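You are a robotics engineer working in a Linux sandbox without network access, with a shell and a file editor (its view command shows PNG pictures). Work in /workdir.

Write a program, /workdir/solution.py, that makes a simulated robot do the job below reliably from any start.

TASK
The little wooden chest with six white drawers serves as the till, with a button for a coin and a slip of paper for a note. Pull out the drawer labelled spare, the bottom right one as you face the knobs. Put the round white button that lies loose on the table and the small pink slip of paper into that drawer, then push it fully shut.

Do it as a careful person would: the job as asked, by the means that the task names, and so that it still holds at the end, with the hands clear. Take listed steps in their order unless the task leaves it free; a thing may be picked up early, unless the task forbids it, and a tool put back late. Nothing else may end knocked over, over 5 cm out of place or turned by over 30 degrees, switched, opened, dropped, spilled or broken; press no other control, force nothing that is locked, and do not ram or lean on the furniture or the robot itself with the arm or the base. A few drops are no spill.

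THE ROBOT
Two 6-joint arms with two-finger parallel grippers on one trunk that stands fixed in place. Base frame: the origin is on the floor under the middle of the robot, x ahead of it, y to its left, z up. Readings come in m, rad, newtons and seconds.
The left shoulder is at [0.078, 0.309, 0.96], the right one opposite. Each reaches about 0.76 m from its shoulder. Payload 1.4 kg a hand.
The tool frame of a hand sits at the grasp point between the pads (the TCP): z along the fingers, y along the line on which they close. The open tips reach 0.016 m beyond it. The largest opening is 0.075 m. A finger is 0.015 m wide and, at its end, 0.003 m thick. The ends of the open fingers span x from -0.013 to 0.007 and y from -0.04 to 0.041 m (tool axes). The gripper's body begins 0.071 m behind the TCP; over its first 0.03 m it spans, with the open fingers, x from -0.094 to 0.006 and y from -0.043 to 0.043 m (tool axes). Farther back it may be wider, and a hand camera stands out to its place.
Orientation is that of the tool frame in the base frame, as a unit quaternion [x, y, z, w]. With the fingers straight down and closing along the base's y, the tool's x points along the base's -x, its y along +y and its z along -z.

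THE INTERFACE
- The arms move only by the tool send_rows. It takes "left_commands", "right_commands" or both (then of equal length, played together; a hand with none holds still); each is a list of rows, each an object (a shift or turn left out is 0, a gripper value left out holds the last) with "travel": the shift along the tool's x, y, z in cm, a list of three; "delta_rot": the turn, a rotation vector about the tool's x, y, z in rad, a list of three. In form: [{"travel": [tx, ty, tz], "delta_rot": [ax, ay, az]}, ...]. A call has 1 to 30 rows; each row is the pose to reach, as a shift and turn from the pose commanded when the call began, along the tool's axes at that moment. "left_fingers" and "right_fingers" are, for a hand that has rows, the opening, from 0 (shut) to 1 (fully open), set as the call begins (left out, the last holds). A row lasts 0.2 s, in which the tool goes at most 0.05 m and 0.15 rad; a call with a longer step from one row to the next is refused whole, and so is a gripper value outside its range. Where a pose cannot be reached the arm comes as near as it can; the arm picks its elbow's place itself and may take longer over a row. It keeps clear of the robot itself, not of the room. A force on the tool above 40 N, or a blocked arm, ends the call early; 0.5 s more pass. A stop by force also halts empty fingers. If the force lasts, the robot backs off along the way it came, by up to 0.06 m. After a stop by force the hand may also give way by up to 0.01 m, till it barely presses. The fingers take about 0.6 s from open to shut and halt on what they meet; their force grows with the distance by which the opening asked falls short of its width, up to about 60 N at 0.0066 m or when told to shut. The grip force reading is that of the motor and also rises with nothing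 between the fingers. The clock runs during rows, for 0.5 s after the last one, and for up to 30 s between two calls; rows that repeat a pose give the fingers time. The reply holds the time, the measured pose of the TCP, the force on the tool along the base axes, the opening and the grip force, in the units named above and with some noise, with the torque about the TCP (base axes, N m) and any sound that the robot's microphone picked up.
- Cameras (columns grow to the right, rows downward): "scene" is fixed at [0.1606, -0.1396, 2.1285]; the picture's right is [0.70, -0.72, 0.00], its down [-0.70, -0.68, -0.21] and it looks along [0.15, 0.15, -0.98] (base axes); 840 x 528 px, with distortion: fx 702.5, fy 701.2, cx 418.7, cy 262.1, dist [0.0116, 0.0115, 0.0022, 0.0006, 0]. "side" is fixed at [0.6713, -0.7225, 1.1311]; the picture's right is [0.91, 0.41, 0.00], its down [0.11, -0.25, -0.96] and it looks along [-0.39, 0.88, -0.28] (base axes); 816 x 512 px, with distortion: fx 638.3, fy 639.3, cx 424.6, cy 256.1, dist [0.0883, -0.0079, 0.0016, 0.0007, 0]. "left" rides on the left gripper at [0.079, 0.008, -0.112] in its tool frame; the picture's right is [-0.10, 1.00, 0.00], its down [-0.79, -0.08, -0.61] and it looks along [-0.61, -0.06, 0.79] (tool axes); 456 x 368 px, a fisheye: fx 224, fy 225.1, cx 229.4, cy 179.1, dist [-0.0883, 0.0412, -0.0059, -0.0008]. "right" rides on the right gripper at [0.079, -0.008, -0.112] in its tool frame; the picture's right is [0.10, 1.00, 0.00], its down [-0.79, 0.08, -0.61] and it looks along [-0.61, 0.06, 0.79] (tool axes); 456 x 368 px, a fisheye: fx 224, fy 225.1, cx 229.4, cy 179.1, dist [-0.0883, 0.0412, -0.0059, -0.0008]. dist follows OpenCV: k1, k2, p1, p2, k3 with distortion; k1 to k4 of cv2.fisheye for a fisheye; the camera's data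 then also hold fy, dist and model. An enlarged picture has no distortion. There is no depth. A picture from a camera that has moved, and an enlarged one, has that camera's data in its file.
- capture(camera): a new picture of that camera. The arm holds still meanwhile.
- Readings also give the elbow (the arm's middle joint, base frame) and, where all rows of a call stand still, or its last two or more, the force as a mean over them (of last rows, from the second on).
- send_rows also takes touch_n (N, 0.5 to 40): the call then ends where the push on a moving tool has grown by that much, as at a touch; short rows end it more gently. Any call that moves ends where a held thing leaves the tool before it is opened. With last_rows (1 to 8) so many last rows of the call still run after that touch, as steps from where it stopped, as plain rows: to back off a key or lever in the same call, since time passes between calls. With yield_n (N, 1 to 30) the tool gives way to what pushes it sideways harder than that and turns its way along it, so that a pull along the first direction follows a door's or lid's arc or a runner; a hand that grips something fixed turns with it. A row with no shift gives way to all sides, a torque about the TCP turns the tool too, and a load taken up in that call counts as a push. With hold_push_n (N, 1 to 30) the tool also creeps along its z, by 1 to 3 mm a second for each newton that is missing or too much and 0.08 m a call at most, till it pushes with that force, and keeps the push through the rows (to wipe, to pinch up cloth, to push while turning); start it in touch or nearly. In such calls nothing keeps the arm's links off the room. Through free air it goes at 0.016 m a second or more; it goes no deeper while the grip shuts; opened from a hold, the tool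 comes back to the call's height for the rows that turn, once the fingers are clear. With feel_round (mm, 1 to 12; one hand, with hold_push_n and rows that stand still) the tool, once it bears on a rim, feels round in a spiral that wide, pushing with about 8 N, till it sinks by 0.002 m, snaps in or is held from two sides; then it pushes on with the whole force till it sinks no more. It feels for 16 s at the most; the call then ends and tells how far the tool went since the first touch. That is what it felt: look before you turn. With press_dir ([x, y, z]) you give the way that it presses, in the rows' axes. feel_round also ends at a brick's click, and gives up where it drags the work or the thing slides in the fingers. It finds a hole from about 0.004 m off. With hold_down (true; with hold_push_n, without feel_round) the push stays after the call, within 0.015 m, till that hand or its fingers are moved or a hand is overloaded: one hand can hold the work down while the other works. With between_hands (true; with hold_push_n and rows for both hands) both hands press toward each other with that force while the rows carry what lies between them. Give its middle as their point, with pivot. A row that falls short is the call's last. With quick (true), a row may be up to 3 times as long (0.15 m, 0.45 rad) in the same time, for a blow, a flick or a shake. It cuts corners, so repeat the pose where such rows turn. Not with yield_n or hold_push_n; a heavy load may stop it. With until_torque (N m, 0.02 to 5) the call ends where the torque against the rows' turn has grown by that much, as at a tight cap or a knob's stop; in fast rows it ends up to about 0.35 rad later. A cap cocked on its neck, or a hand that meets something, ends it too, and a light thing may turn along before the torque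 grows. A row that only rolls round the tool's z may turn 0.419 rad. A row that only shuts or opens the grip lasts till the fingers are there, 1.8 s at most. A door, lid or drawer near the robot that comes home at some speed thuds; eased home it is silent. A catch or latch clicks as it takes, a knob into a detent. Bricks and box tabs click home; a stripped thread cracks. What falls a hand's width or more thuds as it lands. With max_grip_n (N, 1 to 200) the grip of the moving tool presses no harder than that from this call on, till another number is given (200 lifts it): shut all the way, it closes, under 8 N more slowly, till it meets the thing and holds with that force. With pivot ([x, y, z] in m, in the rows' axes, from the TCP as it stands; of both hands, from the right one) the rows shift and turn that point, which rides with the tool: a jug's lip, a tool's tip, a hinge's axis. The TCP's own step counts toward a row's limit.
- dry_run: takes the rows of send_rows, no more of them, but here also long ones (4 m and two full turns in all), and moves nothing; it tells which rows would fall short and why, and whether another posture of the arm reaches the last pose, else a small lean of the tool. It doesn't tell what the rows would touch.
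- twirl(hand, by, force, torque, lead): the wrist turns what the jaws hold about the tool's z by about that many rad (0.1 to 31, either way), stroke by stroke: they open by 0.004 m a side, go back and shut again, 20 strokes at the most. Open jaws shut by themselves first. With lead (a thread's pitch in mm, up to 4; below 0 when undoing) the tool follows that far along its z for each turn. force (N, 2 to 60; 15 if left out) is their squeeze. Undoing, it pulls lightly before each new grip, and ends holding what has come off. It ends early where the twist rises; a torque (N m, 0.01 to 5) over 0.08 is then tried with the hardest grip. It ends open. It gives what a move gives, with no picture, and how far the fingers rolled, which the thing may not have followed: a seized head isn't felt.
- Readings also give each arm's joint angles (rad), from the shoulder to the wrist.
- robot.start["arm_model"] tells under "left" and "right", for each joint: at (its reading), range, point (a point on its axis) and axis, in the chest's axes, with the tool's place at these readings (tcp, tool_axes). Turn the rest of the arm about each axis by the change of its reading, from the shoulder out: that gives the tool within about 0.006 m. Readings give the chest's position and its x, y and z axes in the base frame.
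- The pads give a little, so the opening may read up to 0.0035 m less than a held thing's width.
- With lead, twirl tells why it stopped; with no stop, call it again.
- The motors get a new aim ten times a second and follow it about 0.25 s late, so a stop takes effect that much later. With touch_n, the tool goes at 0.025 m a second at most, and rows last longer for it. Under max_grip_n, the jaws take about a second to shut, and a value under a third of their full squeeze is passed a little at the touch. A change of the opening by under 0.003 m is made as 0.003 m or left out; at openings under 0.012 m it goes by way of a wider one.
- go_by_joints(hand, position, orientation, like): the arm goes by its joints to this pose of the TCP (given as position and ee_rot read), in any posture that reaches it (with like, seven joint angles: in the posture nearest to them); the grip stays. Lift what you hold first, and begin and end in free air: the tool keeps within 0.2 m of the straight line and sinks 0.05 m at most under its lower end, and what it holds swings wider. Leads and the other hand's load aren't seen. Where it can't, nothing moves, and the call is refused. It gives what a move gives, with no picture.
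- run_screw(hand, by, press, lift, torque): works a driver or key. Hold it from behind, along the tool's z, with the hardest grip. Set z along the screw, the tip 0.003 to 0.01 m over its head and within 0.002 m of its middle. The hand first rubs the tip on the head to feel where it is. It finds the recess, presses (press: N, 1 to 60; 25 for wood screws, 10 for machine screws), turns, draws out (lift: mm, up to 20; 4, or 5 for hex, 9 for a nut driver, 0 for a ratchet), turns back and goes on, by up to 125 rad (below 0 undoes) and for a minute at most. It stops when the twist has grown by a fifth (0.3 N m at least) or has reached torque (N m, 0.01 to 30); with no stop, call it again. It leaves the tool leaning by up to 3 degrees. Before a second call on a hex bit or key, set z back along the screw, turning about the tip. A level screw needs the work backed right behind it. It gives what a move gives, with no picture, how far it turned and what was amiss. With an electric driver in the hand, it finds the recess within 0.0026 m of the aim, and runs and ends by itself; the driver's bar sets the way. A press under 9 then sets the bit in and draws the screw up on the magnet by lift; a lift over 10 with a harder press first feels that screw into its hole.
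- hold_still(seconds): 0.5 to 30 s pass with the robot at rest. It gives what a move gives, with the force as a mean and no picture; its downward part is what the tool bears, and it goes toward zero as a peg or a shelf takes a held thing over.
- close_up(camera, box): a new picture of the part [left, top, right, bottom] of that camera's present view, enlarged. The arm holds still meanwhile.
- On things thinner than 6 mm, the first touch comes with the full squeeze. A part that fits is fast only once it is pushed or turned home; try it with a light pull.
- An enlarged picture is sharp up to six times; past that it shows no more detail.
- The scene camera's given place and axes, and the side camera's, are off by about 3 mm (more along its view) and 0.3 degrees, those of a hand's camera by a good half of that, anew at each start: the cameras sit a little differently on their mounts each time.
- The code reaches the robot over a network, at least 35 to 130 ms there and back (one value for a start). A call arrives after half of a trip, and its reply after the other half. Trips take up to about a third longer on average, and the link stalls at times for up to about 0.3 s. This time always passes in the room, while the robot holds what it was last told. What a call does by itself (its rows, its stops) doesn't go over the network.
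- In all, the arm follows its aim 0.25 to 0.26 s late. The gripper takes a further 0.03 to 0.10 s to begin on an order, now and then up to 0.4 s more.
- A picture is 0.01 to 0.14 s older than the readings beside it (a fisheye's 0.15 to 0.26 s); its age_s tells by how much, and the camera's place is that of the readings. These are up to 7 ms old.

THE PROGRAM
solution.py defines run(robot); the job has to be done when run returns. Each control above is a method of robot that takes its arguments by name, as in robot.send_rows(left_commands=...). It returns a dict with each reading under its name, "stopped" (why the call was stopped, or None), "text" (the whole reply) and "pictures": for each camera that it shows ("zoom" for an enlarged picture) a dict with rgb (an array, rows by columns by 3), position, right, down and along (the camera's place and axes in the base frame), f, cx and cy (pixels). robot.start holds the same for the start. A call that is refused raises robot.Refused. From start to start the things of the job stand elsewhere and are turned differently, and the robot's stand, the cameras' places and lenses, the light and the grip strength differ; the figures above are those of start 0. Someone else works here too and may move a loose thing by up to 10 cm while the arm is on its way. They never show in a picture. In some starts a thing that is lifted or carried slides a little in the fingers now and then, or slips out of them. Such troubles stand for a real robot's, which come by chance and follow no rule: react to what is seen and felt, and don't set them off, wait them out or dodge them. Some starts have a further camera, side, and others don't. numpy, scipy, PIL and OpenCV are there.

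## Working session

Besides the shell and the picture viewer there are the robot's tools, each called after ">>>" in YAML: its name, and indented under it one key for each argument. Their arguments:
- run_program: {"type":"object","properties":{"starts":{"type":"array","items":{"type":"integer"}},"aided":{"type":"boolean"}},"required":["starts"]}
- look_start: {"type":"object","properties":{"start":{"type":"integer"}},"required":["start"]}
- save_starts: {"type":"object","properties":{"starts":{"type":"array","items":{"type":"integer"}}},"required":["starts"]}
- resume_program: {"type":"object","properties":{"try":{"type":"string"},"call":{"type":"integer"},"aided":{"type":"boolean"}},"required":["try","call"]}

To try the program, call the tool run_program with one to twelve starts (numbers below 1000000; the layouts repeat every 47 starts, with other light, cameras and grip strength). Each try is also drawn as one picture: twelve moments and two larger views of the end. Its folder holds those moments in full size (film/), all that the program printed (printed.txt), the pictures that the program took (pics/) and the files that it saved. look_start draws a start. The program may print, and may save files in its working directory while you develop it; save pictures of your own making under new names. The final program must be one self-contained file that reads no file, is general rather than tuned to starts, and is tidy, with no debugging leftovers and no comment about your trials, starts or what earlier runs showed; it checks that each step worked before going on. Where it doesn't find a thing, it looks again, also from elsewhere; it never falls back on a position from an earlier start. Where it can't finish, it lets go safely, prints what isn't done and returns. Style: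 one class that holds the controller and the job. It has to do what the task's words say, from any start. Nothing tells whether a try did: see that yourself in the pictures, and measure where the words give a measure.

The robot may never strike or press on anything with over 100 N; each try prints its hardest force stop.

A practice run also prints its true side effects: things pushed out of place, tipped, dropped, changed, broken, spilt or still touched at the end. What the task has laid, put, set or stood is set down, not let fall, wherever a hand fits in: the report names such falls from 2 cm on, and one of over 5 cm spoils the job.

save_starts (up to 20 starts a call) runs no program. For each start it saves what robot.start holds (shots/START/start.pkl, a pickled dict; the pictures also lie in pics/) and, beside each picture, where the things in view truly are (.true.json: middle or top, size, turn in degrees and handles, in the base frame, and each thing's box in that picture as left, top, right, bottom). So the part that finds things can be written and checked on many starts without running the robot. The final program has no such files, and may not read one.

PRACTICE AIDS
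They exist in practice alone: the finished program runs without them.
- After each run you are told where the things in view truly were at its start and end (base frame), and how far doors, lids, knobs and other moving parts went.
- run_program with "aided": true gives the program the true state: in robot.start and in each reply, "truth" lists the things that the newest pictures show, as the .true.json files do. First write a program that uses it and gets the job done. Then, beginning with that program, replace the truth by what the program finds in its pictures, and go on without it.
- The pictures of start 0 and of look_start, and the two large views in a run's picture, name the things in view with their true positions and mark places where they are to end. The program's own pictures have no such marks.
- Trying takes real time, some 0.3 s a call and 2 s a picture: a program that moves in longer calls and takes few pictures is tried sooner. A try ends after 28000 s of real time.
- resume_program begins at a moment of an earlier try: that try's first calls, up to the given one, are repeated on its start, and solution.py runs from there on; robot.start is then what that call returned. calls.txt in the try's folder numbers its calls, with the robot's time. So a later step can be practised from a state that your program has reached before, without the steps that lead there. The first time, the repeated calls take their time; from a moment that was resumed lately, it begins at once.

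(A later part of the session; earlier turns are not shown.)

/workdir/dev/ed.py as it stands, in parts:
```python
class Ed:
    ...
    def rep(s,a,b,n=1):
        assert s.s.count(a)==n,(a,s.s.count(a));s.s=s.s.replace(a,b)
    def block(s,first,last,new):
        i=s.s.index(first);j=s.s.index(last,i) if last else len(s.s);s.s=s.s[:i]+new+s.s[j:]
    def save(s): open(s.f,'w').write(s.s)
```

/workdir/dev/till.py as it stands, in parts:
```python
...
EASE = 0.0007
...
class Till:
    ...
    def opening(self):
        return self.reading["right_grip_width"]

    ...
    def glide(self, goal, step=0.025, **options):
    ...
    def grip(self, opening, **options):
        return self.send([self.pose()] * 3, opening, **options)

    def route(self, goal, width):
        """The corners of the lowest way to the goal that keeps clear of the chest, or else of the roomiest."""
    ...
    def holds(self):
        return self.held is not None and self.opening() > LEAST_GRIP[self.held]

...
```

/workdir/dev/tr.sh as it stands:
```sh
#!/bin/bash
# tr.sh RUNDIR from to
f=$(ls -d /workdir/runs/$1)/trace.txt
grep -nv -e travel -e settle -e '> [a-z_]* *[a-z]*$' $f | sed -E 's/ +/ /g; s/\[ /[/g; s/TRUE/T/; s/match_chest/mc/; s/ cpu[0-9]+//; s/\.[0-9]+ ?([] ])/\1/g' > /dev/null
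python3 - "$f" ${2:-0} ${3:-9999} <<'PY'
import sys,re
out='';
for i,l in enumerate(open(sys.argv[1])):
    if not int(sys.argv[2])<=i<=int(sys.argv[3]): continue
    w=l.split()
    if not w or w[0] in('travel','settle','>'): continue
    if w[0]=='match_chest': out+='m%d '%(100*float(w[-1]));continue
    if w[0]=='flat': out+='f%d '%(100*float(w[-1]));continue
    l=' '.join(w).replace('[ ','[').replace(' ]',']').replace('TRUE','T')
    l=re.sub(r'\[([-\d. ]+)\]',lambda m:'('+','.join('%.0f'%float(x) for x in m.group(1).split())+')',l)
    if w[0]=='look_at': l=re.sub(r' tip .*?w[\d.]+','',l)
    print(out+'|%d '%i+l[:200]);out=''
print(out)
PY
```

```bash
cd /workdir; sed -n 760,1191p dev/till.py
```

```text
                    fit = fit_outline(picture, (0, 0.25, 1), outline, camera, prior, guess)
                    best = max(best, fit, key=lambda fit: fit[0])
        return best

    def chest_may_have_moved(self):
        self.spread = self.spread + np.diag(np.r_[np.zeros(6), 0.003, 0.003, 0.0, 0.012, np.zeros(6)] ** 2)

    def hidden(self, points):
        """Which points on the table or the drawer's floor the hand's camera cannot see."""
        camera = self.camera()
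        hidden = behind_hand(carry(inverse(self.pose()), points), self.mount[:3, 3], self.opening())
        hidden |= unit(points - camera[:3, 3]) @ camera[:3, 2] < np.cos(FIELD)
        for low, high in chest_boxes(self.drawn):
            hidden |= behind_box(points, camera[:3, 3], low - 0.001, high + 0.001)
        if points[..., 2].max() < FLOOR_Z:
            hidden |= behind_box(points, camera[:3, 3], (-FACE_HALF, -self.drawn, 0.0), (FACE_HALF, 0.01, WALL_TOP))
        return hidden

    def shows(self, thing, spot):
        """Whether the thing would show well at this spot."""
        rim = flat_outline(thing, spot[2])[0]
        rim = np.c_[spot[:2] + rim + 0.003 * unit(rim), np.full(len(rim), THICKNESS[thing])]
        return self.hidden(rim).mean() < 0.2 and unit(self.camera()[:3, 3] - rim.mean(0))[2] > 0.4

    def plan_view(self, picture, low, high, z, cell):
        """A level patch as the hand's camera sees it: its points, and log colours with NaN where hidden."""
        grid, camera = level_grid(low, high, z, cell), self.camera()
        per_cell = picture["f"] * cell / np.linalg.norm(grid.mean((0, 1)) - camera[:3, 3])
        view = colours_at(picture, camera, grid, max(0.5, 0.4 * per_cell))
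        view[self.hidden(grid)] = np.nan
        return grid, view

    def match_thing(self, thing, picture, low, high, ground, cell, angles, least):
        """The spot (x, y, angle) within these bounds where at least this share of the thing's rim shows, or None."""
        grid, view = self.plan_view(picture, low, high, ground + THICKNESS[thing], cell)
        score, row, column, angle = match_flat(view, thing, np.radians(angles) if thing == SLIP else [0.0], cell)
        return np.r_[grid[row, column, :2], angle % np.pi] if score > least else None

    def look_at(self, thing, spot):
        """Measure a thing that should lie near the spot in an enlarged picture; None if it is not there."""
        half = 0.03 if thing == BUTTON else 0.048
        low, high = spot[:2] - half, spot[:2] + half
        picture = self.zoom([(x, y, 0.0) for x in (low[0], high[0]) for y in (low[1], high[1])], 3)
        spot = self.match_thing(thing, picture, low, high, 0.0, 0.001, np.arange(0, 180, 6), 0.65)
        if spot is None:
            return None
        low, high = spot[:2] - half + 0.012, spot[:2] + half - 0.012
        return self.match_thing(thing, picture, low, high, 0.0, 0.0004, np.degrees(spot[2]) + np.arange(-4.5, 5, 1.5), 0.72)

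    def measure_edge(self, picture, x, low, high):
        """How clearly the table's front edge shows near x, for each y in steps from low to high."""
        _, view = self.plan_view(picture, (x - 0.08, low - 0.002), (x + 0.08, high + 0.002), 0.0, 0.0005)
        step = np.nan_to_num(view[6:] - view[:-6])
        strength = np.tanh(np.linalg.norm(cv2.blur(step, (40, 1)), axis=2) / 0.4)
        rows, columns = np.indices(strength.shape, np.float32)
        lines = [np.nan_to_num(sample(strength, np.stack([columns, rows + slope * (columns - columns.mean())], -1))).mean(1)
                 for slope in np.linspace(-0.04, 0.04, 9)]
        return low - 0.0005 + 0.0005 * np.arange(len(strength)), np.max(lines, 0)

    def measure_drawer(self):
        """How far the spare drawer stands out, by its face and knob; None where they do not show."""
        camera = self.camera()
        picture = self.zoom(list(itertools.product((-0.05, 0.05), (-0.125, 0.0), (0.0, 0.06))), 5)
        per_mm = picture["f"] * 1e-3 / np.linalg.norm(camera[:3, 3] - KNOB)
        image, found = log_colours(picture, max(0.8, 0.4 * per_mm)), []
        for drawn in np.arange(-0.003, 0.1, 0.0005):
            outline = self.in_sight(picture, camera, np.array(drawer_outline(camera[:3, 3], -Y * drawn)))
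            if len(outline) > 25:
                pixels, normals, _ = outline_in_picture(picture, camera, outline)
                near, far = sample(image, np.array([pixels - 0.8 * per_mm * normals, pixels + 0.8 * per_mm * normals]))
                found.append((np.tanh(np.linalg.norm(np.nan_to_num(near - far), axis=1) / 0.4).mean(), drawn))
        score, drawn = max(found, default=(0.0, None))
        return drawn if score > 0.5 else None

    def look_from(self, view):
        """Go to a view, with the fingers out of the way. True if the chest shows from there."""
        goal = hand_pose(*view)
        if not np.allclose(self.pose(), goal, atol=0.02):
            self.travel(goal, MAX_OPENING)
        return self.take_bearings()

    # ------------------------------------------------------------ finding things

    def find_chest(self):
        if self.reading["left_position"][1] < 0.38:
            self.swing_aside("left", (0.27, 0.45))
        for _ in range(2):
            for camera in ("scene", "side"):
                if camera in self.robot.start["pictures"]:
                    score, *place = chest_in_picture(self.robot.capture(camera=camera)["pictures"][camera])
                    self.reset_calibration(*place)
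                    if score > 0.45 and all([self.look_from(view) for view in CHEST_VIEWS]):
                        return
            self.swing_aside("right", (0.27, -0.35))
        raise RuntimeError("the chest was not found")

    def find_edge(self):
        """The table's edge is the one line that shows at the same place from two viewpoints."""
        clearness = []
        for view in EDGE_VIEWS:
            self.look_from(view)
            places, clear = self.measure_edge(self.robot.capture(camera="right")["pictures"]["right"], 0.08, -0.21, -0.1)
            clearness.append(cv2.GaussianBlur(clear, (0, 0), 3).ravel())
        self.edge = places[np.prod(clearness, 0).argmax()]

    def locate(self, thing):
        """Where the thing lies on the table. If that is not known, look from one place after another."""
        for view in TABLE_VIEWS:
            if self.spots[thing] is None:
                self.look_from(view)
                picture = self.robot.capture(camera="right")["pictures"]["right"]
                spot = self.match_thing(thing, picture, (-0.3, self.edge - 0.03), (0.4, 0.2), 0.0, 0.002,
                                        np.arange(0, 180, 15), 0.72)
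                self.spots[thing] = None if spot is None else self.look_at(thing, spot)
        return self.spots[thing]

    def in_drawer(self, thing):
        for view in INSIDE_VIEWS:
            if not self.look_from(view):
                continue
            low, high = (-INNER_HALF, -self.drawn), (INNER_HALF, 0.02)
            picture = self.zoom([(x, y, FLOOR_Z) for x in (low[0], high[0]) for y in (low[1], high[1])], 5)
            if self.match_thing(thing, picture, low, high, FLOOR_Z, 0.001, np.arange(0, 180, 6), 0.72) is not None:
                return True
        return False

    def check_drawer(self):
        """Measure how far the drawer stands out, which the hand may have changed, and the chest's place with it."""
        self.seen_shut = False
        self.chest_may_have_moved()
        for view in FRONT_VIEWS:
            drawn = self.measure_drawer() if self.look_from(view) else None
            if drawn is not None:
                self.drawn = float(drawn) if drawn > 0.0012 else 0.0
                self.seen_shut = self.drawn == 0
                return
        raise RuntimeError("the drawer cannot be seen")

    # ------------------------------------------------------------ working the drawer

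    def pull_drawer(self):
        for _ in range(4):
            if self.drawn > DRAWN_OUT - 0.004:
                return
            knob, out = KNOB - Y * self.drawn, -Y * (DRAWN_OUT - self.drawn)
            grasps = (hand_pose(knob, heading, pitch, 90) for pitch in (70, 66, 62, 58) for heading in (120, 130, 110))
            ways = (approach(shifted(grasp, 0.004 * grasp[:3, 2]), 0.035) for grasp in grasps)
            way = next((way for way in ways if self.within_reach(way + [shifted(pose, out) for pose in way])), None)
            if way is None:
                raise RuntimeError("the knob is out of reach")
            self.travel(way[0], 0.026)
            self.face_chest()
            self.settle(way[1])
            self.glide(way[2], 0.005)
            self.settle(way[2])
            self.grip(0.0, max_grip_n=25)
            if self.opening() > 0.008:
                goal = shifted(self.pose(), out)
                self.glide(shifted(goal, 0.012 * Y), 0.008)
                self.glide(goal, 0.004)
                self.drawn, self.seen_shut = DRAWN_OUT, False
            self.grip(0.026)
            self.relax(-0.03 * way[2][:3, 2])
            self.check_drawer()
        if self.drawn <= DRAWN_OUT - 0.004:
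            raise RuntimeError("the drawer does not come out")

    def shut_drawer(self):
        """Ease the drawer home with the shut fingertips on its face, beside the knob."""
        for beyond in (0.001, 0.002, 0.003, 0.005):
            if self.drawn == 0:
                return
            pushes = (hand_pose((0.031, FACE_Y, 0.03), heading, pitch, 90) for pitch in (62, 55) for heading in (105, 115))
            homes = (shifted(push, Y * (FACE_Y - carry(push, hand_points(0.0))[:, 1].max())) for push in pushes)
            ways = ([shifted(home, -Y * (self.drawn + 0.02)), home] for home in homes)
            way = next((way for way in ways if self.within_reach(way)), None)
            if way is None:
                raise RuntimeError("the drawer's face is out of reach")
            self.travel(way[0], 0.0)
            self.face_chest()
            self.settle(way[0], 0.002)
            for offset, step in ((-0.025, 0.008), (-0.012, 0.003), (beyond, EASE), (beyond, EASE)):
                if offset > -self.drawn - 0.01 and self.glide(shifted(way[1], offset * Y), step):
                    break
            self.drawn = 0.0
            self.glide(shifted(way[1], (0.0, -0.035, 0.01)), 0.008)
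            self.check_drawer()
        if self.drawn:
            raise RuntimeError("the drawer does not shut")

    # ------------------------------------------------------------ sliding things over the table

    def come_over(self, thing, way, opening):
        """Go to the start of a way to the thing and look at it again. Returns the shift that the way
        needs, or None where the thing is no longer there."""
        spot = self.spots[thing]
        self.travel(way[0], opening)
        self.take_bearings()
        if not self.shows(thing, spot):
            return np.zeros(3)
        self.spots[thing] = seen = self.look_at(thing, spot)
        if seen is None or np.linalg.norm((seen - spot)[:2]) > 0.008:
            return None
        return np.r_[(seen - spot)[:2], 0.0]

    def slip_paths(self, ends):
        """Paths from the slip to one of these ends that keep away from the button."""
        start, button = self.spots[SLIP][:2], self.spots[BUTTON]
        lane = [(start[0] + 0.03, -0.085), (0.09, -0.085)] if start[0] < 0.06 else [(start[0] + 0.04, start[1])]
        paths = [spaced([start, *via, end], 0.018) for end in ends for via in ([], lane)]
        return [path for path in paths if button is None or np.linalg.norm(path - button[:2], axis=1).min() > APART]

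    def slide(self, thing, paths, twist=0.0):
        """Press the fingertips on the thing and draw it along one of the paths, turning it by twist
        (degrees). False where the hand has no room for any of them."""
        spot = self.spots[thing]
        opening, off_middle, depth = (0.014, 0.008, 0.004) if thing == SLIP else (0.0, 0.0, 0.006)
        stances = UPRIGHT + (SLANTED + LEANING if thing == SLIP else LEANING + SLANTED)

        def way_for(path, heading, pitch, lean):
            turns = np.linspace(0, twist, len(path))
            angles = spot[2] + np.radians(turns)
            points = np.c_[path + off_middle * np.c_[np.cos(angles), np.sin(angles)], np.full(len(path), THICKNESS[thing])]
            poses = [touch_pose(point, heading + by - twist / 2, pitch, lean) for point, by in zip(points, turns)]
            return approach(poses[0]) + poses[1:]

        way = self.roomiest((way_for(path, heading, *stance) for stance in stances for heading in HEADINGS
                             for path in paths[:4]), opening, 0.012, 0.0)
        if way is None:
            return False
        shift = self.come_over(thing, way, opening)
        if shift is None:
            return True
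        self.touch_down(shifted(way[2], shift), depth)
        legs = through(way[2:], 0.02, 0.15)
        for count, pose in enumerate(legs + [way[-1]] * 3):
            if count >= len(legs) and unit(way[-1][:2, 3] - way[2][:2, 3]) @ (carry(pose, TIP) - self.tips())[:2] < 0.003:
                break
            press = self.tips()[2] - carry(self.strain(), TIP)[2]
            if self.glide(shifted(pose, Z * (self.tips()[2] - carry(pose, TIP)[2] + press - depth)), 0.006):
                break
        moved = carry(self.pose() @ inverse(shifted(way[2], shift)), (*self.spots[thing][:2], 0.0))
        self.relax(0.02 * Z)
        self.travel(shifted(way[-1], (way[0] - way[2])[:3, 3] + 0.02 * Z))
        self.take_bearings()
        self.spots[thing] = self.look_at(thing, moved)
        return True

    def draw_button_out(self):
        """Slide the button away from the chest, where it lies too close for a grip."""
        spot = self.spots[BUTTON][:2]
        away = unit(spot - np.clip(spot, CASE_LO[:2], CASE_HI[:2]))
        knob = min(((x, KNOB[1]) for x in COLUMNS), key=lambda knob: np.linalg.norm(spot - knob))
        start = spot + 0.003 * unit(away + unit(spot - knob))
        end = start + 0.04 * away + (0.0, -0.035 * abs(away[0]))
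        return end[1] > self.edge + 0.02 and self.slide(BUTTON, [spaced([start, end], 0.018)])

    # ------------------------------------------------------------ taking and laying down

    def way_to_button(self, drawn):
        """The way to a grip on the button's rim, with the lowest edge of the fingertips a little short of its middle."""
        grasps = (shifted(touch_pose((*self.spots[BUTTON][:2], 0.0), heading, pitch),
                          turn(Z * np.radians(heading)) @ X * np.interp(pitch, (15, 45), (-0.0055, -0.002)))
                  for heading, pitch in GRASPS)
        return self.roomiest(map(approach, grasps), 0.036, 0.014, 0.008, chest_boxes(drawn))

    def holds(self):
        return self.held is not None and self.opening() > LEAST_GRIP[self.held]

    def set_held(self, thing=None, load=()):
        """Note what the hand holds, with points on it in tool axes."""
        self.held, self.load = thing, np.reshape(load, (-1, 3))

    def take_button(self):
        """One try at picking up the button. False where the hand has no room for it."""
        way = self.way_to_button(self.drawn)
        if way is None:
            return self.draw_button_out()
        shift = self.come_over(BUTTON, way, 0.036)
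        if shift is None:
            return True
        self.touch_down(shifted(way[2], shift), 0.003)
        self.grip(0.0, max_grip_n=20)
        if LEAST_GRIP[BUTTON] < self.opening() < 0.025:
            rim = np.c_[flat_outline(BUTTON, 0)[0] + carry(way[2], TIP)[:2], np.zeros(24)]
            self.set_held(BUTTON, carry(inverse(way[2]), rim))
        else:
            self.grip(0.036)
        self.spots[BUTTON] = None
        self.relax((way[0] - way[2])[:3, 3])
        return True

    def take_slip(self):
        """One step toward holding the slip: it is slid out over the table's edge, and then taken by
        its faces. False where the hand has no room for it."""
        x, y, angle = self.spots[SLIP]
        askew = 90 - np.degrees(angle)
        if abs(x - STATION_X) > 0.025 or abs(askew) > 20 or self.edge + SLIP_HALF[0] - y < OVERHANG - 0.004:
            twist = np.clip(askew, -45, 45) * (abs(askew) > 8)
            end = (STATION_X, self.edge + (SLIP_HALF[0] - OVERHANG if abs(askew - twist) < 12 else 0.05))
            return self.slide(SLIP, self.slip_paths([end]), twist)
        tips = np.array([x - (y - self.edge + 0.01) / np.tan(angle), self.edge - 0.0025, 0.004])
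        grasps = (hand_pose(tips, 90, pitch, 90) for pitch in (72, 68, 64, 60, 55))
        ways = ([shifted(grasp, (0, -0.035, 0.025)), shifted(grasp, -0.03 * Y), grasp] for grasp in grasps)
        way = next((way for way in ways if self.within_reach(way)), None)
        if way is None:
            return False
        self.travel(way[0], 0.032)
        self.take_bearings()
        self.settle(way[1])
        self.glide(shifted(way[2], -0.004 * Y), 0.006)
        self.settle(way[2])
        self.grip(0.0, max_grip_n=30)
        self.spots[SLIP] = None
        juts = y + SLIP_HALF[0] - tips[1]
        self.set_held(SLIP, [TIP + (side, 0.0, along * juts) for side in (-0.016, 0.0, 0.016) for along in (0.1, 0.5, 1.0)])
        self.relax(np.array([0.0, -0.005, 0.04]))
        return True

    def lay_down(self, places, pitches, rise):
        """Carry the held thing to the roomiest of these places, lower it by rise till it touches, and let go."""
        wide = 0.027 if self.held == BUTTON else 0.01
        ends = [release_pose(self.held, place, pitch) for pitch in pitches for place in np.array(places)]
        way = self.roomiest(([shifted(end, np.array([0, -back, rise]) * k / 5) for k in range(5, -1, -1)]
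                             for end in ends for back in (0.0, 0.01, 0.02)), wide, 0.02, 0.0)
        if way is None:
            raise RuntimeError(f"the hand has no room to lay the {self.held} down")
        for _ in range(3):
            if not self.travel(way[0]):
                if self.clearance(way, wide) < 0.02:
                    self.face_chest()
                self.settle(way[0])
                if not any(self.glide(pose, 0.006) for pose in (way[2], way[4], way[5])):
                    self.grip(wide)
                    self.set_held()
                for pose in (way[3], way[0]):
                    if pose[2, 3] > self.pose()[2, 3]:
                        self.glide(pose, 0.008)
            if not self.holds():
                self.set_held()
                return
        raise RuntimeError(f"the hand is blocked on its way with the {self.held}")

    def lay_aside(self):
        """Lay what the hand holds on a free part of the table."""
        if self.holds():
            others = [spot[:2] for spot in self.spots.values() if spot is not None]
            self.lay_down([(*rest, 0.0) for rest in BUTTON_RESTS if all(np.linalg.norm(rest - other) > APART for other in others)],
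                          (20, 30), 0.025)
        self.set_held()

    # ------------------------------------------------------------ the job

    def lay_out(self):
        """Before the drawer is in the way, bring the things to where the hand gets at them once it is open."""
        for _ in range(10):
            button, slip = (None if thing in self.stowed else self.locate(thing) for thing in (BUTTON, SLIP))
            slip_far = slip is not None and (slip[0] < 0.11 or slip[1] > -0.02)
            paths = self.slip_paths(SLIP_RESTS) if slip_far else None
            awkward = button is not None and (paths == [] or abs(button[0]) < FACE_HALF + 0.06 and button[1] < 0.02
                                              or self.way_to_button(DRAWN_OUT) is None)
            if awkward and self.take_button():
                self.lay_aside()
            elif not (paths and self.slide(SLIP, paths)):
                return

    def stow(self, thing):
        """Get the thing from the table into the open drawer, and see that it lies there."""
        if thing == BUTTON:
            take, pitches, rise = self.take_button, (20, 25, 30, 35), 0.055
            places = [(0.0, y, FLOOR_Z) for y in np.arange(-0.066, -0.04, 0.002)]
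        else:
            take, pitches, rise = self.take_slip, (25, 32), 0.07
            places = [(x, y, FLOOR_Z) for y in np.arange(-0.06, -0.03, 0.003) for x in (0.018, 0.01)]
        for _ in range(10):
            if self.locate(thing) is None or not take():
                break
            if self.holds():
                self.lay_down(places, pitches, rise)
                if self.in_drawer(thing):
                    self.stowed.add(thing)
                    return
            self.set_held()
        if self.spots[thing] is None and self.in_drawer(thing):
            self.stowed.add(thing)

    def do_round(self):
        if self.state is None:
            self.find_chest()
            self.check_drawer()
        if len(self.stowed) < 2:
            self.find_edge()
            self.lay_out()
            self.pull_drawer()
        for thing in (BUTTON, SLIP):
            if thing not in self.stowed:
                self.stow(thing)
        self.shut_drawer()

    def let_go(self):
        """Set down what the hand may hold, draw the hand back, and forget where things were."""
        if self.state is not None:
            self.lay_aside()
            self.grip(min(self.opening() + 0.012, MAX_OPENING))
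            self.glide(approach(self.pose(), 0.03)[0], 0.01)
            self.travel(hand_pose(*CHEST_VIEWS[1]), MAX_OPENING)
        self.state, self.spots = None, {BUTTON: None, SLIP: None}

    def undone(self):
        missing = [f"the {thing} is not in the drawer" for thing in (BUTTON, SLIP) if thing not in self.stowed]
        return missing if self.seen_shut else missing + ["the drawer is not shut"]

    def work(self):
        troubles = (RuntimeError, self.robot.Refused)
        self.fit_fingers(self.lens)
        for _ in range(3):
            try:
                self.do_round()
            except troubles as trouble:
                print(f"Stopped: {trouble}")
                try:
                    self.let_go()
                except troubles:
                    break
            if not self.undone():
                print("Done: the button and the slip are in the drawer, and it is shut.")
                return
        print(f"Not done: {'; '.join(self.undone())}.")


def run(robot):
    Till(robot).work()
```

```bash
cd /workdir; cat dev/wrapper.py; cat dev/ed.py; grep -h -o "stopped[^|]*" runs/*/trace.txt 2>/dev/null | sort | uniq -c | sort -rn | head -20; cat dev/spy.py | head -80
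```

```text
import sys;sys.path.insert(0,'/workdir/dev')
from spy import *
def run(robot): go(robot)
class Ed:
    def __init__(s,f='/workdir/dev/till.py'): s.f=f;s.s=open(f).read()
    def rep(s,a,b,n=1):
        assert s.s.count(a)==n,(a,s.s.count(a));s.s=s.s.replace(a,b)
    def block(s,first,last,new):
        i=s.s.index(first);j=s.s.index(last,i) if last else len(s.s);s.s=s.s[:i]+new+s.s[j:]
    def save(s): open(s.f,'w').write(s.s)
      6 stopped in row 3 (right hand): the force on the tool passed its limit at 40 N (the readings are from after the stop); the commanded pose is now the measured one']
      2 stopped in row 9 (right hand): the arm was blocked; the commanded pose is now the measured one']
      1 stopped in row 9 (right hand): the arm was blocked; the commanded pose is now the measured one [75/26 t77 tip [  78.9 -100.1  127.6] h112 p12 w0.0]  
      1 stopped in row 9 (right hand): the arm was blocked; the commanded pose is now the measured one [134/43 t137 tip [ 77.1 -96.5 129. ] h112 p12 w0.0]  
      1 stopped in row 6 (right hand): the held thing left the tool; the commanded pose is now the measured one']
      1 stopped in row 6 (right hand): the held thing left the tool; the commanded pose is now the measured one [112/28 t139 tip [  2.6 -48.4  76.3] h89 p35 w0.0]  
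      1 stopped in row 6 (right hand): the arm was blocked; the commanded pose is now the measured one']
      1 stopped in row 6 (right hand): the arm was blocked; the commanded pose is now the measured one [368/103 t402 tip [ 173.  -110.8   89.4] h121 p32 w20.8]  
      1 stopped in row 4 (right hand): the held thing left the tool; the commanded pose is now the measured one']
      1 stopped in row 4 (right hand): the held thing left the tool; the commanded pose is now the measured one [343/95 t376 tip [ 60.6 -56.5  82.9] h90 p35 w0.0]  
      1 stopped in row 4 (right hand): the force on the tool passed its limit at 40 N (the readings are from after the stop); the commanded pose is now the measured one']
      1 stopped in row 3 (right hand): the arm was blocked; the commanded pose is now the measured one']
      1 stopped in row 3 (right hand): the arm was blocked; the commanded pose is now the measured one [130/41 t133 tip [142.2  59.2  79.3] h88 p30 w0.0]  
      1 stopped in row 2 (right hand): the arm was blocked; the commanded pose is now the measured one']
      1 stopped in row 2 (right hand): the arm was blocked; the commanded pose is now the measured one [103/34 t105 tip [144.4  58.2  89.1] h87 p31 w0.0]  
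      1 stopped in row 13 (right hand): the arm was blocked; the commanded pose is now the measured one']
      1 stopped in row 13 (right hand): the arm was blocked; the commanded pose is now the measured one [158/48 t166 tip [ 112.9 -103.9  149.7] h145 p22 w12.0]  
"""dev harness: runs Till with a log of calls, pictures and method results"""
import sys,pickle,time,traceback,copy;sys.path.insert(0,'/workdir/dev')
import till
from till import *
np.set_printoptions(precision=1,suppress=True,linewidth=200)
KEYS=('state','spread','seen_at','drawn','edge','mount','reading','load','aim','held')
class Spy:
    def __init__(s,robot): s.r=robot;s.start=robot.start;s.Refused=robot.Refused;s.log=[];s.owner=None;s.truth={};s.n=0;s.np=0;s.note(robot.start)
    def note(s,r):
        for t in r.get('truth') or []:
            if t['name']!='button' or t['centre'][2]<.815: s.truth[t['name']]=t
    def __getattr__(s,n):
        f=getattr(s.r,n)
        def call(**kw):
            r=f(**kw);o=s.owner;s.n+=1;s.note(r)
            if 'right_commands' in kw or 'left_commands' in kw:
                s.log.append(('move','/'.join(o.stack),kw,{k:v for k,v in r.items() if k!='truth'}))
                x=[l for l in r['text'].split('\n') if not l.startswith(('stops so far','left_','right_','chest','time_s','right joints','left joints'))]
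                if x: o.out('   !',s.n,x)
            for k,p in r.get('pictures',{}).items():
                s.log.append(('pic','/'.join(o.stack[-2:]),p,o.reading,r.get('truth'),{k:copy.copy(getattr(o,k)) for k in KEYS},kw.get('camera')));s.np+=1
            return r
        return call
def short(v):
    if isinstance(v,np.ndarray): return str((1000*v).round(1)) if v.size<=3 else 'A'
    if isinstance(v,float): return '%.4g'%v
    if isinstance(v,list): return 'L%d'%len(v)
    if isinstance(v,tuple): return '('+','.join(short(x) for x in v)+')'
    return 'D' if isinstance(v,dict) else str(v)
class Dev(Till):
    SNAP=()
    def __init__(s,robot):
        s.stack=[];s.f=open('trace.txt','w');super().__init__(Spy(robot));s.robot.owner=s;s.C=None
        t=s.robot.truth.get('spare drawer')
        if t: s.C=frame(turn(-Z*np.pi/4),[*t['handles'][0][:2],.76])@frame(origin=[0,.0195,0])
    def out(s,*a): print(*a,file=s.f,flush=True)
    def where(s):
        o=''
        if s.state is not None:
            P=s.pose();z=P[:3,2];o='tip %s h%.0f p%.0f'%(short(s.tips()),np.degrees(np.arctan2(z[1],z[0])),np.degrees(np.arccos(-z[2])))
        return '[%d/%d t%.0f %s w%.1f]'%(s.robot.n,s.robot.np,s.reading['time_s'],o,1000*s.opening())
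    def truth(s):
        if s.C is None: return ''
        T=s.robot.truth;o=' TRUE'
        for k,n in(('b','button'),('s','pink offcut of collage paper')):
            if n in T: o+=' '+k+short(carry(inverse(s.C),T[n]['centre']))
        return o+' d%.0f'%(1000*T['spare drawer']['now'])
    def snap(s,cam='side',at=None,half=0.07):
        if cam not in s.robot.start['pictures']: cam='scene'
        P=carry(s.chest(),s.tips() if at is None else at);p=s.robot.start['pictures'][cam];L=carry(inverse(camera_pose(p)),P);u=project(p,L);h=half*p['f']/L[2];H,W=p['rgb'].shape[:2]
        s.stack.append('SNAP')
        try: s.robot.close_up(camera=cam,box=[int(v) for v in (max(0,u[0]-h*1.6),max(0,u[1]-h),min(W,u[0]+h*1.6),min(H,u[1]+h))])
        except s.robot.Refused as e: s.out('refused',e)
        s.stack.pop()
def wrap(name,cls):
    f=getattr(cls,name)
    def g(s,*a,**k):
        s.stack.append(name);t0=time.process_time()
        if name in BIG: s.out(' '*len(s.stack)+'>',name,*[short(x) for x in a])
        try: r=f(s,*a,**k)
        finally: s.stack.pop()
        if name in QUIET: s.out(' '*len(s.stack),name,short(r[0]) if name=='match_chest' else short(r));return r
        s.out(' '*len(s.stack),name,*[short(x) for x in a if not isinstance(x,dict)][:2],'->',short(r),s.where(),s.truth() if name in TR else '','cpu%.0f'%(time.process_time()-t0) if name in BIG else '')
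        if name in s.SNAP: s.snap()
        return r
    setattr(Dev,name,g)
BIG='find_chest find_edge lay_out pull_drawer shut_drawer slide take_button take_slip lay_down in_drawer'.split()
QUIET=['match_chest','fit_fingers'];TR=['look_at','measure_drawer','in_drawer']
for n in BIG+QUIET+'look_at measure_drawer grip relax settle travel'.split(): wrap(n,Till)
_mf=till.match_flat
def go(robot,cls=Dev,job=None):
    s=cls(robot)
    def mf(*a):
        r=_mf(*a);s.out(' '*len(s.stack),'   flat',a[1],a[3],'%.2f'%r[0]);return r
    till.match_flat=mf
    try: (job or cls.work)(s)
    except Exception: s.out(traceback.format_exc());print(traceback.format_exc()[-600:])
    finally:
        s.out('edge',s.edge,'stowed',s.stowed);
        pickle.dump(dict(start=s.robot.start,log=s.robot.log),open('log.pkl','wb'))
```

```bash
cd /workdir; cat dev/res.py
```

```text
# summary of a run_program call from the dev traces: res.py 015
import sys,glob,re
for d in sorted(glob.glob(f'/workdir/runs/{sys.argv[1]}_*')):
    T=open(d+'/trace.txt').read().split('\n');m=[int(100*float(l.split()[-1])) for l in T if l.split()[:1]==['match_chest']]
    ev=[]
    for l in T:
        w=l.split()
        if w[:1]==['!']: ev.append('!'+l.split('[')[1][:40])
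        elif w[:1]==['>'] and w[1] not in('find_edge','lay_out'): ev.append({'find_chest':'F','pull_drawer':'P','shut_drawer':'S','take_button':'b','take_slip':'s','lay_down':'L','in_drawer':'?','slide':'~'+''.join(w[2:3])[:1]}[w[1]])
        elif w[:1]==['measure_drawer']: ev.append('d'+(w[2] if w[2]=='None' else '%.1f'%(1000*float(w[2]))))
        elif w[:1]==['look_at'] and '-> None' in l: ev.append('x')
        elif w[:1]==['in_drawer'] and w[3]=='False': ev.append('NO')
    print(d.split('_')[-1],*ev,'| low:',[x for x in m if 0<x<65])
```

```bash
cd /workdir; grep -l "the arm was blocked" runs/*/trace.txt; for f in $(grep -l "the arm was blocked" runs/*/trace.txt); do echo == $f; grep -B2 -A3 "the arm was blocked'" $f | cut -c1-170 | head -30; done
```

```text
runs/019_start73/trace.txt
== runs/019_start73/trace.txt
```

```bash
cd /workdir; grep -n "the arm was blocked" runs/019_start73/trace.txt | cut -c1-260; grep -n "force on the tool passed" runs/*/trace.txt | cut -c1-100
```

```text
67:   ! 75 ['stopped in row 9 (right hand): the arm was blocked; the commanded pose is now the measured one']
68:  travel A 0.075 -> stopped in row 9 (right hand): the arm was blocked; the commanded pose is now the measured one [75/26 t77 tip [  78.9 -100.1  127.6] h112 p12 w0.0]  
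90:   ! 103 ['stopped in row 2 (right hand): the arm was blocked; the commanded pose is now the measured one']
91:    travel A -> stopped in row 2 (right hand): the arm was blocked; the commanded pose is now the measured one [103/34 t105 tip [144.4  58.2  89.1] h87 p31 w0.0]  
113:   ! 130 ['stopped in row 3 (right hand): the arm was blocked; the commanded pose is now the measured one']
114:    travel A -> stopped in row 3 (right hand): the arm was blocked; the commanded pose is now the measured one [130/41 t133 tip [142.2  59.2  79.3] h88 p30 w0.0]  
120:   ! 134 ['stopped in row 9 (right hand): the arm was blocked; the commanded pose is now the measured one']
121:  travel A 0.075 -> stopped in row 9 (right hand): the arm was blocked; the commanded pose is now the measured one [134/43 t137 tip [ 77.1 -96.5 129. ] h112 p12 w0.0]  
137:   ! 158 ['stopped in row 13 (right hand): the arm was blocked; the commanded pose is now the measured one']
138: travel A 0.075 -> stopped in row 13 (right hand): the arm was blocked; the commanded pose is now the measured one [158/48 t166 tip [ 112.9 -103.9  149.7] h145 p22 w12.0]  
312:   ! 368 ['stopped in row 6 (right hand): the arm was blocked; the commanded pose is now the measured one']
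313:  travel A -> stopped in row 6 (right hand): the arm was blocked; the commanded pose is now the measured one [368/103 t402 tip [ 173.  -110.8   89.4] h121 p32 w20.8]  
runs/013_start11/trace.txt:31:   ! 39 ['stops so far: 1, the hardest at 40 N', 'stopped in row 3 (ri
runs/013_start11/trace.txt:64:   ! 62 ['stops so far: 2, the hardest at 40 N', 'stopped in row 3 (ri
runs/013_start11/trace.txt:100:   ! 88 ['stops so far: 3, the hardest at 40 N', 'stopped in row 3 (r
runs/013_start11/trace.txt:135:   ! 113 ['stops so far: 4, the hardest at 40 N', 'stopped in row 3 (
runs/013_start11/trace.txt:168:   ! 136 ['stops so far: 5, the hardest at 40 N', 'stopped in row 3 (
runs/013_start11/trace.txt:200:   ! 158 ['stops so far: 6, the hardest at 40 N', 'stopped in row 3 (
runs/019_start68/trace.txt:75:   ! 85 ['stopped in row 4 (right hand): the force on the tool passed 
```

```bash
cd /workdir; cp dev/till.py dev/till_v5.py; cat > /tmp/e.py <<'EOF'
import sys;sys.path.insert(0,'/workdir/dev')
from ed import Ed
e=Ed()
e.rep("EASE = 0.0007\n","")
e.rep("((-0.025, 0.008), (-0.012, 0.003), (beyond, EASE), (beyond, EASE))","((-0.025, 0.008), (-0.01, 0.003), (beyond, 0.0004), (beyond, 0.0004))")
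e.block("    def travel(self, goal, opening=None):","        if opening is not None and abs(self.opening() - opening) > 0.0008:",'''    def follow(self, corners, **options):
        """Glide from corner to corner. Returns why the hand stopped, if it did."""
        for last, pose in zip([self.pose(), *corners], corners):
            if not np.allclose(pose, last, atol=1e-3) and (stopped := self.glide(pose, **options)):
                return stopped
        return None

    def travel(self, goal, opening=None):
        """Go to a pose in free air. Where an opening is given, the fingers are at their narrower one on the way."""
        on_way = None if opening is None or opening > self.opening() else opening
        width = self.opening() if on_way is None else on_way
        stopped = self.follow(self.route(goal, width), opening=on_way)
        if stopped and "force" not in stopped:
            stopped = self.follow(self.route(goal, width), opening=on_way)
        if stopped:
            raise RuntimeError("the hand was stopped on its way")
''')
e.rep("""            self.grip(opening)
        return None
""","""            self.grip(opening)
""")
e.rep("""            if not self.travel(way[0]):
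                if self.clearance""","""            self.travel(way[0])
            if self.holds():
                if self.clearance""")
e.save()
EOF
python3 /tmp/e.py; cat solution.py; sed -n 95,115p runs/021_start162/calls.txt; bash dev/tr.sh 021_start162 95 125 2>/dev/null | head -40
```

```text
import cv2,numpy as np
def run(robot):
    L=[]
    for k in range(6):
        p=robot.close_up(camera='right',box=[185,160,255,215])['pictures']['zoom']['rgb'];L.append(cv2.resize(p,(420,330))[...,::-1])
        r=robot.hold_still(seconds=3);print(r['time_s'],r['right_grip_width'],r['right_finger_force'],end=' | ')
    cv2.imwrite('hold.png',np.vstack([np.hstack(L[:3]),np.hstack(L[3:])]))
95 114.7 s send_rows
96 117.1 s send_rows
97 118.7 s send_rows
98 119.7 s hold_still
99 119.8 s close_up
100 120.1 s close_up
101 122.4 s send_rows
102 123.5 s hold_still
103 123.5 s close_up
104 124.0 s close_up
105 125.6 s send_rows
106 126.8 s send_rows
107 128.2 s send_rows
108 130.3 s send_rows
109 132.3 s send_rows
110 134.5 s send_rows
111 135.9 s send_rows
112 138.8 s send_rows
113 140.8 s send_rows
114 142.6 s send_rows
115 144.2 s send_rows
f99 f100 |97 look_at slip (186,-114,1833) -> (187,-116,1833) [122/32 t150] T b(1,-46,13) s(185,-114,1) d94
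|98 relax (0,0,20) -> None [129/32 t160 tip (195,-139,10) h110 p11 w14.4]
m62 f100 f100 |103 look_at slip (201,-149,0) -> (197,-146,1571) [133/34 t162] T b(1,-46,13) s(197,-145,0) d94
|104 slide slip L2 -> True [133/34 t162 tip (200,-143,58) h107 p12 w14.4] cpu1
|105 take_slip -> True [133/34 t162 tip (200,-143,58) h107 p12 w14.4] cpu1
|107 grip 0.032 -> None [135/34 t169 tip (199,-193,39) h90 p73 w32.2]
m84 |112 grip 0 -> None [143/35 t178 tip (197,-163,2) h90 p72 w1.4]
|113 relax (0,-5,40) -> None [144/35 t180 tip (197,-166,34) h90 p72 w1.4]
|114 take_slip -> True [144/35 t180 tip (197,-166,34) h90 p72 w1.4] cpu0
m84 |119 grip 0.01 -> None [158/36 t197 tip (10,-57,31) h90 p25 w10.4]
|120 lay_down L20 (25,32) -> None [160/36 t200 tip (10,-55,103) h90 p25 w10.4] cpu2
|122 grip 0.075 -> None [162/36 t205 tip (1,-8,160) h90 p21 w74.8]
m72 f93 
```

```bash
cd /workdir; sed -i 's/\[185,160,255,215\]/[190,125,270,190]/' solution.py; cat solution.py
```

```text
import cv2,numpy as np
def run(robot):
    L=[]
    for k in range(6):
        p=robot.close_up(camera='right',box=[190,125,270,190])['pictures']['zoom']['rgb'];L.append(cv2.resize(p,(420,330))[...,::-1])
        r=robot.hold_still(seconds=3);print(r['time_s'],r['right_grip_width'],r['right_finger_force'],end=' | ')
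    cv2.imwrite('hold.png',np.vstack([np.hstack(L[:3]),np.hstack(L[3:])]))
```

>>> resume_program:
  try: "021_start162"
  call: 109

```text
start 162: the program ran to its end; ended at 154 s after 12 calls; force stops 0; side effects: button is still touched; picture: runs/023_start162/film.png
truly, at the start (base frame, m): spare drawer middle [0.495, 0.065, 0.782], slid to 0.0 (shut 0.0, open 0.095); button middle [0.583, 0.018, 0.762], turned -64.0 degrees; pink offcut of collage paper middle [0.311, 0.071, 0.761], its own corners [[0.312, 0.042, 0.76], [0.337, 0.085, 0.76], [0.311, 0.1, 0.76], [0.286, 0.057, 0.76]], 100% lying open; papered torso middle [0.206, 0.553, 0.766], turned -45.0 degrees; brown offcut of collage paper middle [0.318, 0.58, 0.761], its own corners [[0.299, 0.558, 0.76], [0.346, 0.573, 0.76], [0.338, 0.601, 0.76], [0.29, 0.587, 0.76]], 100% lying open; white torso middle [0.153, 0.606, 0.766], turned -45.0 degrees; pearl flourish middle [0.266, 0.646, 0.762], turned -45.0 degrees; buds drawer middle [0.348, 0.212, 0.838], slid to 0.0 (shut 0.0, open 0.095); pearl flourish middle [0.237, 0.675, 0.762], turned -45.0 degrees; buttons drawer middle [0.495, 0.065, 0.838], slid to 0.0 (shut 0.0, open 0.095); blossoms drawer middle [0.421, 0.138, 0.838], slid to 0.0 (shut 0.0, open 0.095); flourish card middle [0.223, 0.689, 0.76], turned -45.0 degrees; rhinestone flourish middle [0.208, 0.704, 0.762], turned -45.0 degrees; bare torso middle [0.1, 0.659, 0.766], turned -45.0 degrees; glue sticks drawer middle [0.348, 0.212, 0.782], slid to 0.0 (shut 0.0, open 0.095); cameos drawer middle [0.421, 0.138, 0.782], slid to 0.0 (shut 0.0, open 0.095)
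truly, at the end (base frame, m): spare drawer middle [0.428, -0.001, 0.782], slid to 0.0939 (shut 0.0, open 0.095); button middle [0.578, -0.046, 0.782], turned -65.0 degrees; inside of the spare drawer top [0.43, 0.0, 0.77], turned -45.0 degrees; pink offcut of collage paper middle [0.513, -0.179, 0.761], its own corners [[0.514, -0.208, 0.76], [0.539, -0.165, 0.76], [0.513, -0.15, 0.76], [0.488, -0.193, 0.76]], 100% lying open; white paper rose middle [0.662, 0.053, 0.772], turned -180.0 degrees; white paper rose middle [0.696, 0.019, 0.772], turned -82.0 degrees; buttons drawer middle [0.495, 0.065, 0.838], slid to 0.0 (shut 0.0, open 0.095); green rose tray middle [0.697, 0.053, 0.767], turned -45.0 degrees; white paper rose middle [0.697, 0.088, 0.772], turned -126.0 degrees; white paper rose middle [0.731, 0.053, 0.772], turned 36.0 degrees; small craft tongs middle [0.786, 0.037, 0.766], turned 45.0 degrees; cameos drawer middle [0.421, 0.138, 0.782], slid to 0.0 (shut 0.0, open 0.095); blossoms drawer middle [0.421, 0.138, 0.838], slid to 0.0 (shut 0.0, open 0.095); trim chest middle [0.435, 0.152, 0.819], turned -45.0 degrees; papered torso middle [0.206, 0.553, 0.766], turned -45.0 degrees; pink paper rose middle [0.75, 0.141, 0.772], turned 63.0 degrees
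truly, parts that move: spare drawer slides from 0 (shut) to 95 (open) mm: 0 at the start, 0 to 93.9 on the way, 93.9 at the end; buds drawer slides from 0 (shut) to 95 (open) mm: 0 at the start, 0 to 0 on the way, 0 at the end; buttons drawer slides from 0 (shut) to 95 (open) mm: 0 at the start, 0 to 0 on the way, 0 at the end; blossoms drawer slides from 0 (shut) to 95 (open) mm: 0 at the start, 0 to 0 on the way, 0 at the end; glue sticks drawer slides from 0 (shut) to 95 (open) mm: 0 at the start, 0 to 0 on the way, 0 at the end; cameos drawer slides from 0 (shut) to 95 (open) mm: 0 at the start, 0 to 0 on the way, 0 at the end
136.0 0.0204 15.8 | 139.7 0.0204 16.2 | 143.3 0.0204 16.1 | 147.0 0.0204 16.3 | 150.6 0.0204 16.8 | 154.3 0.0204 16.1 |
```

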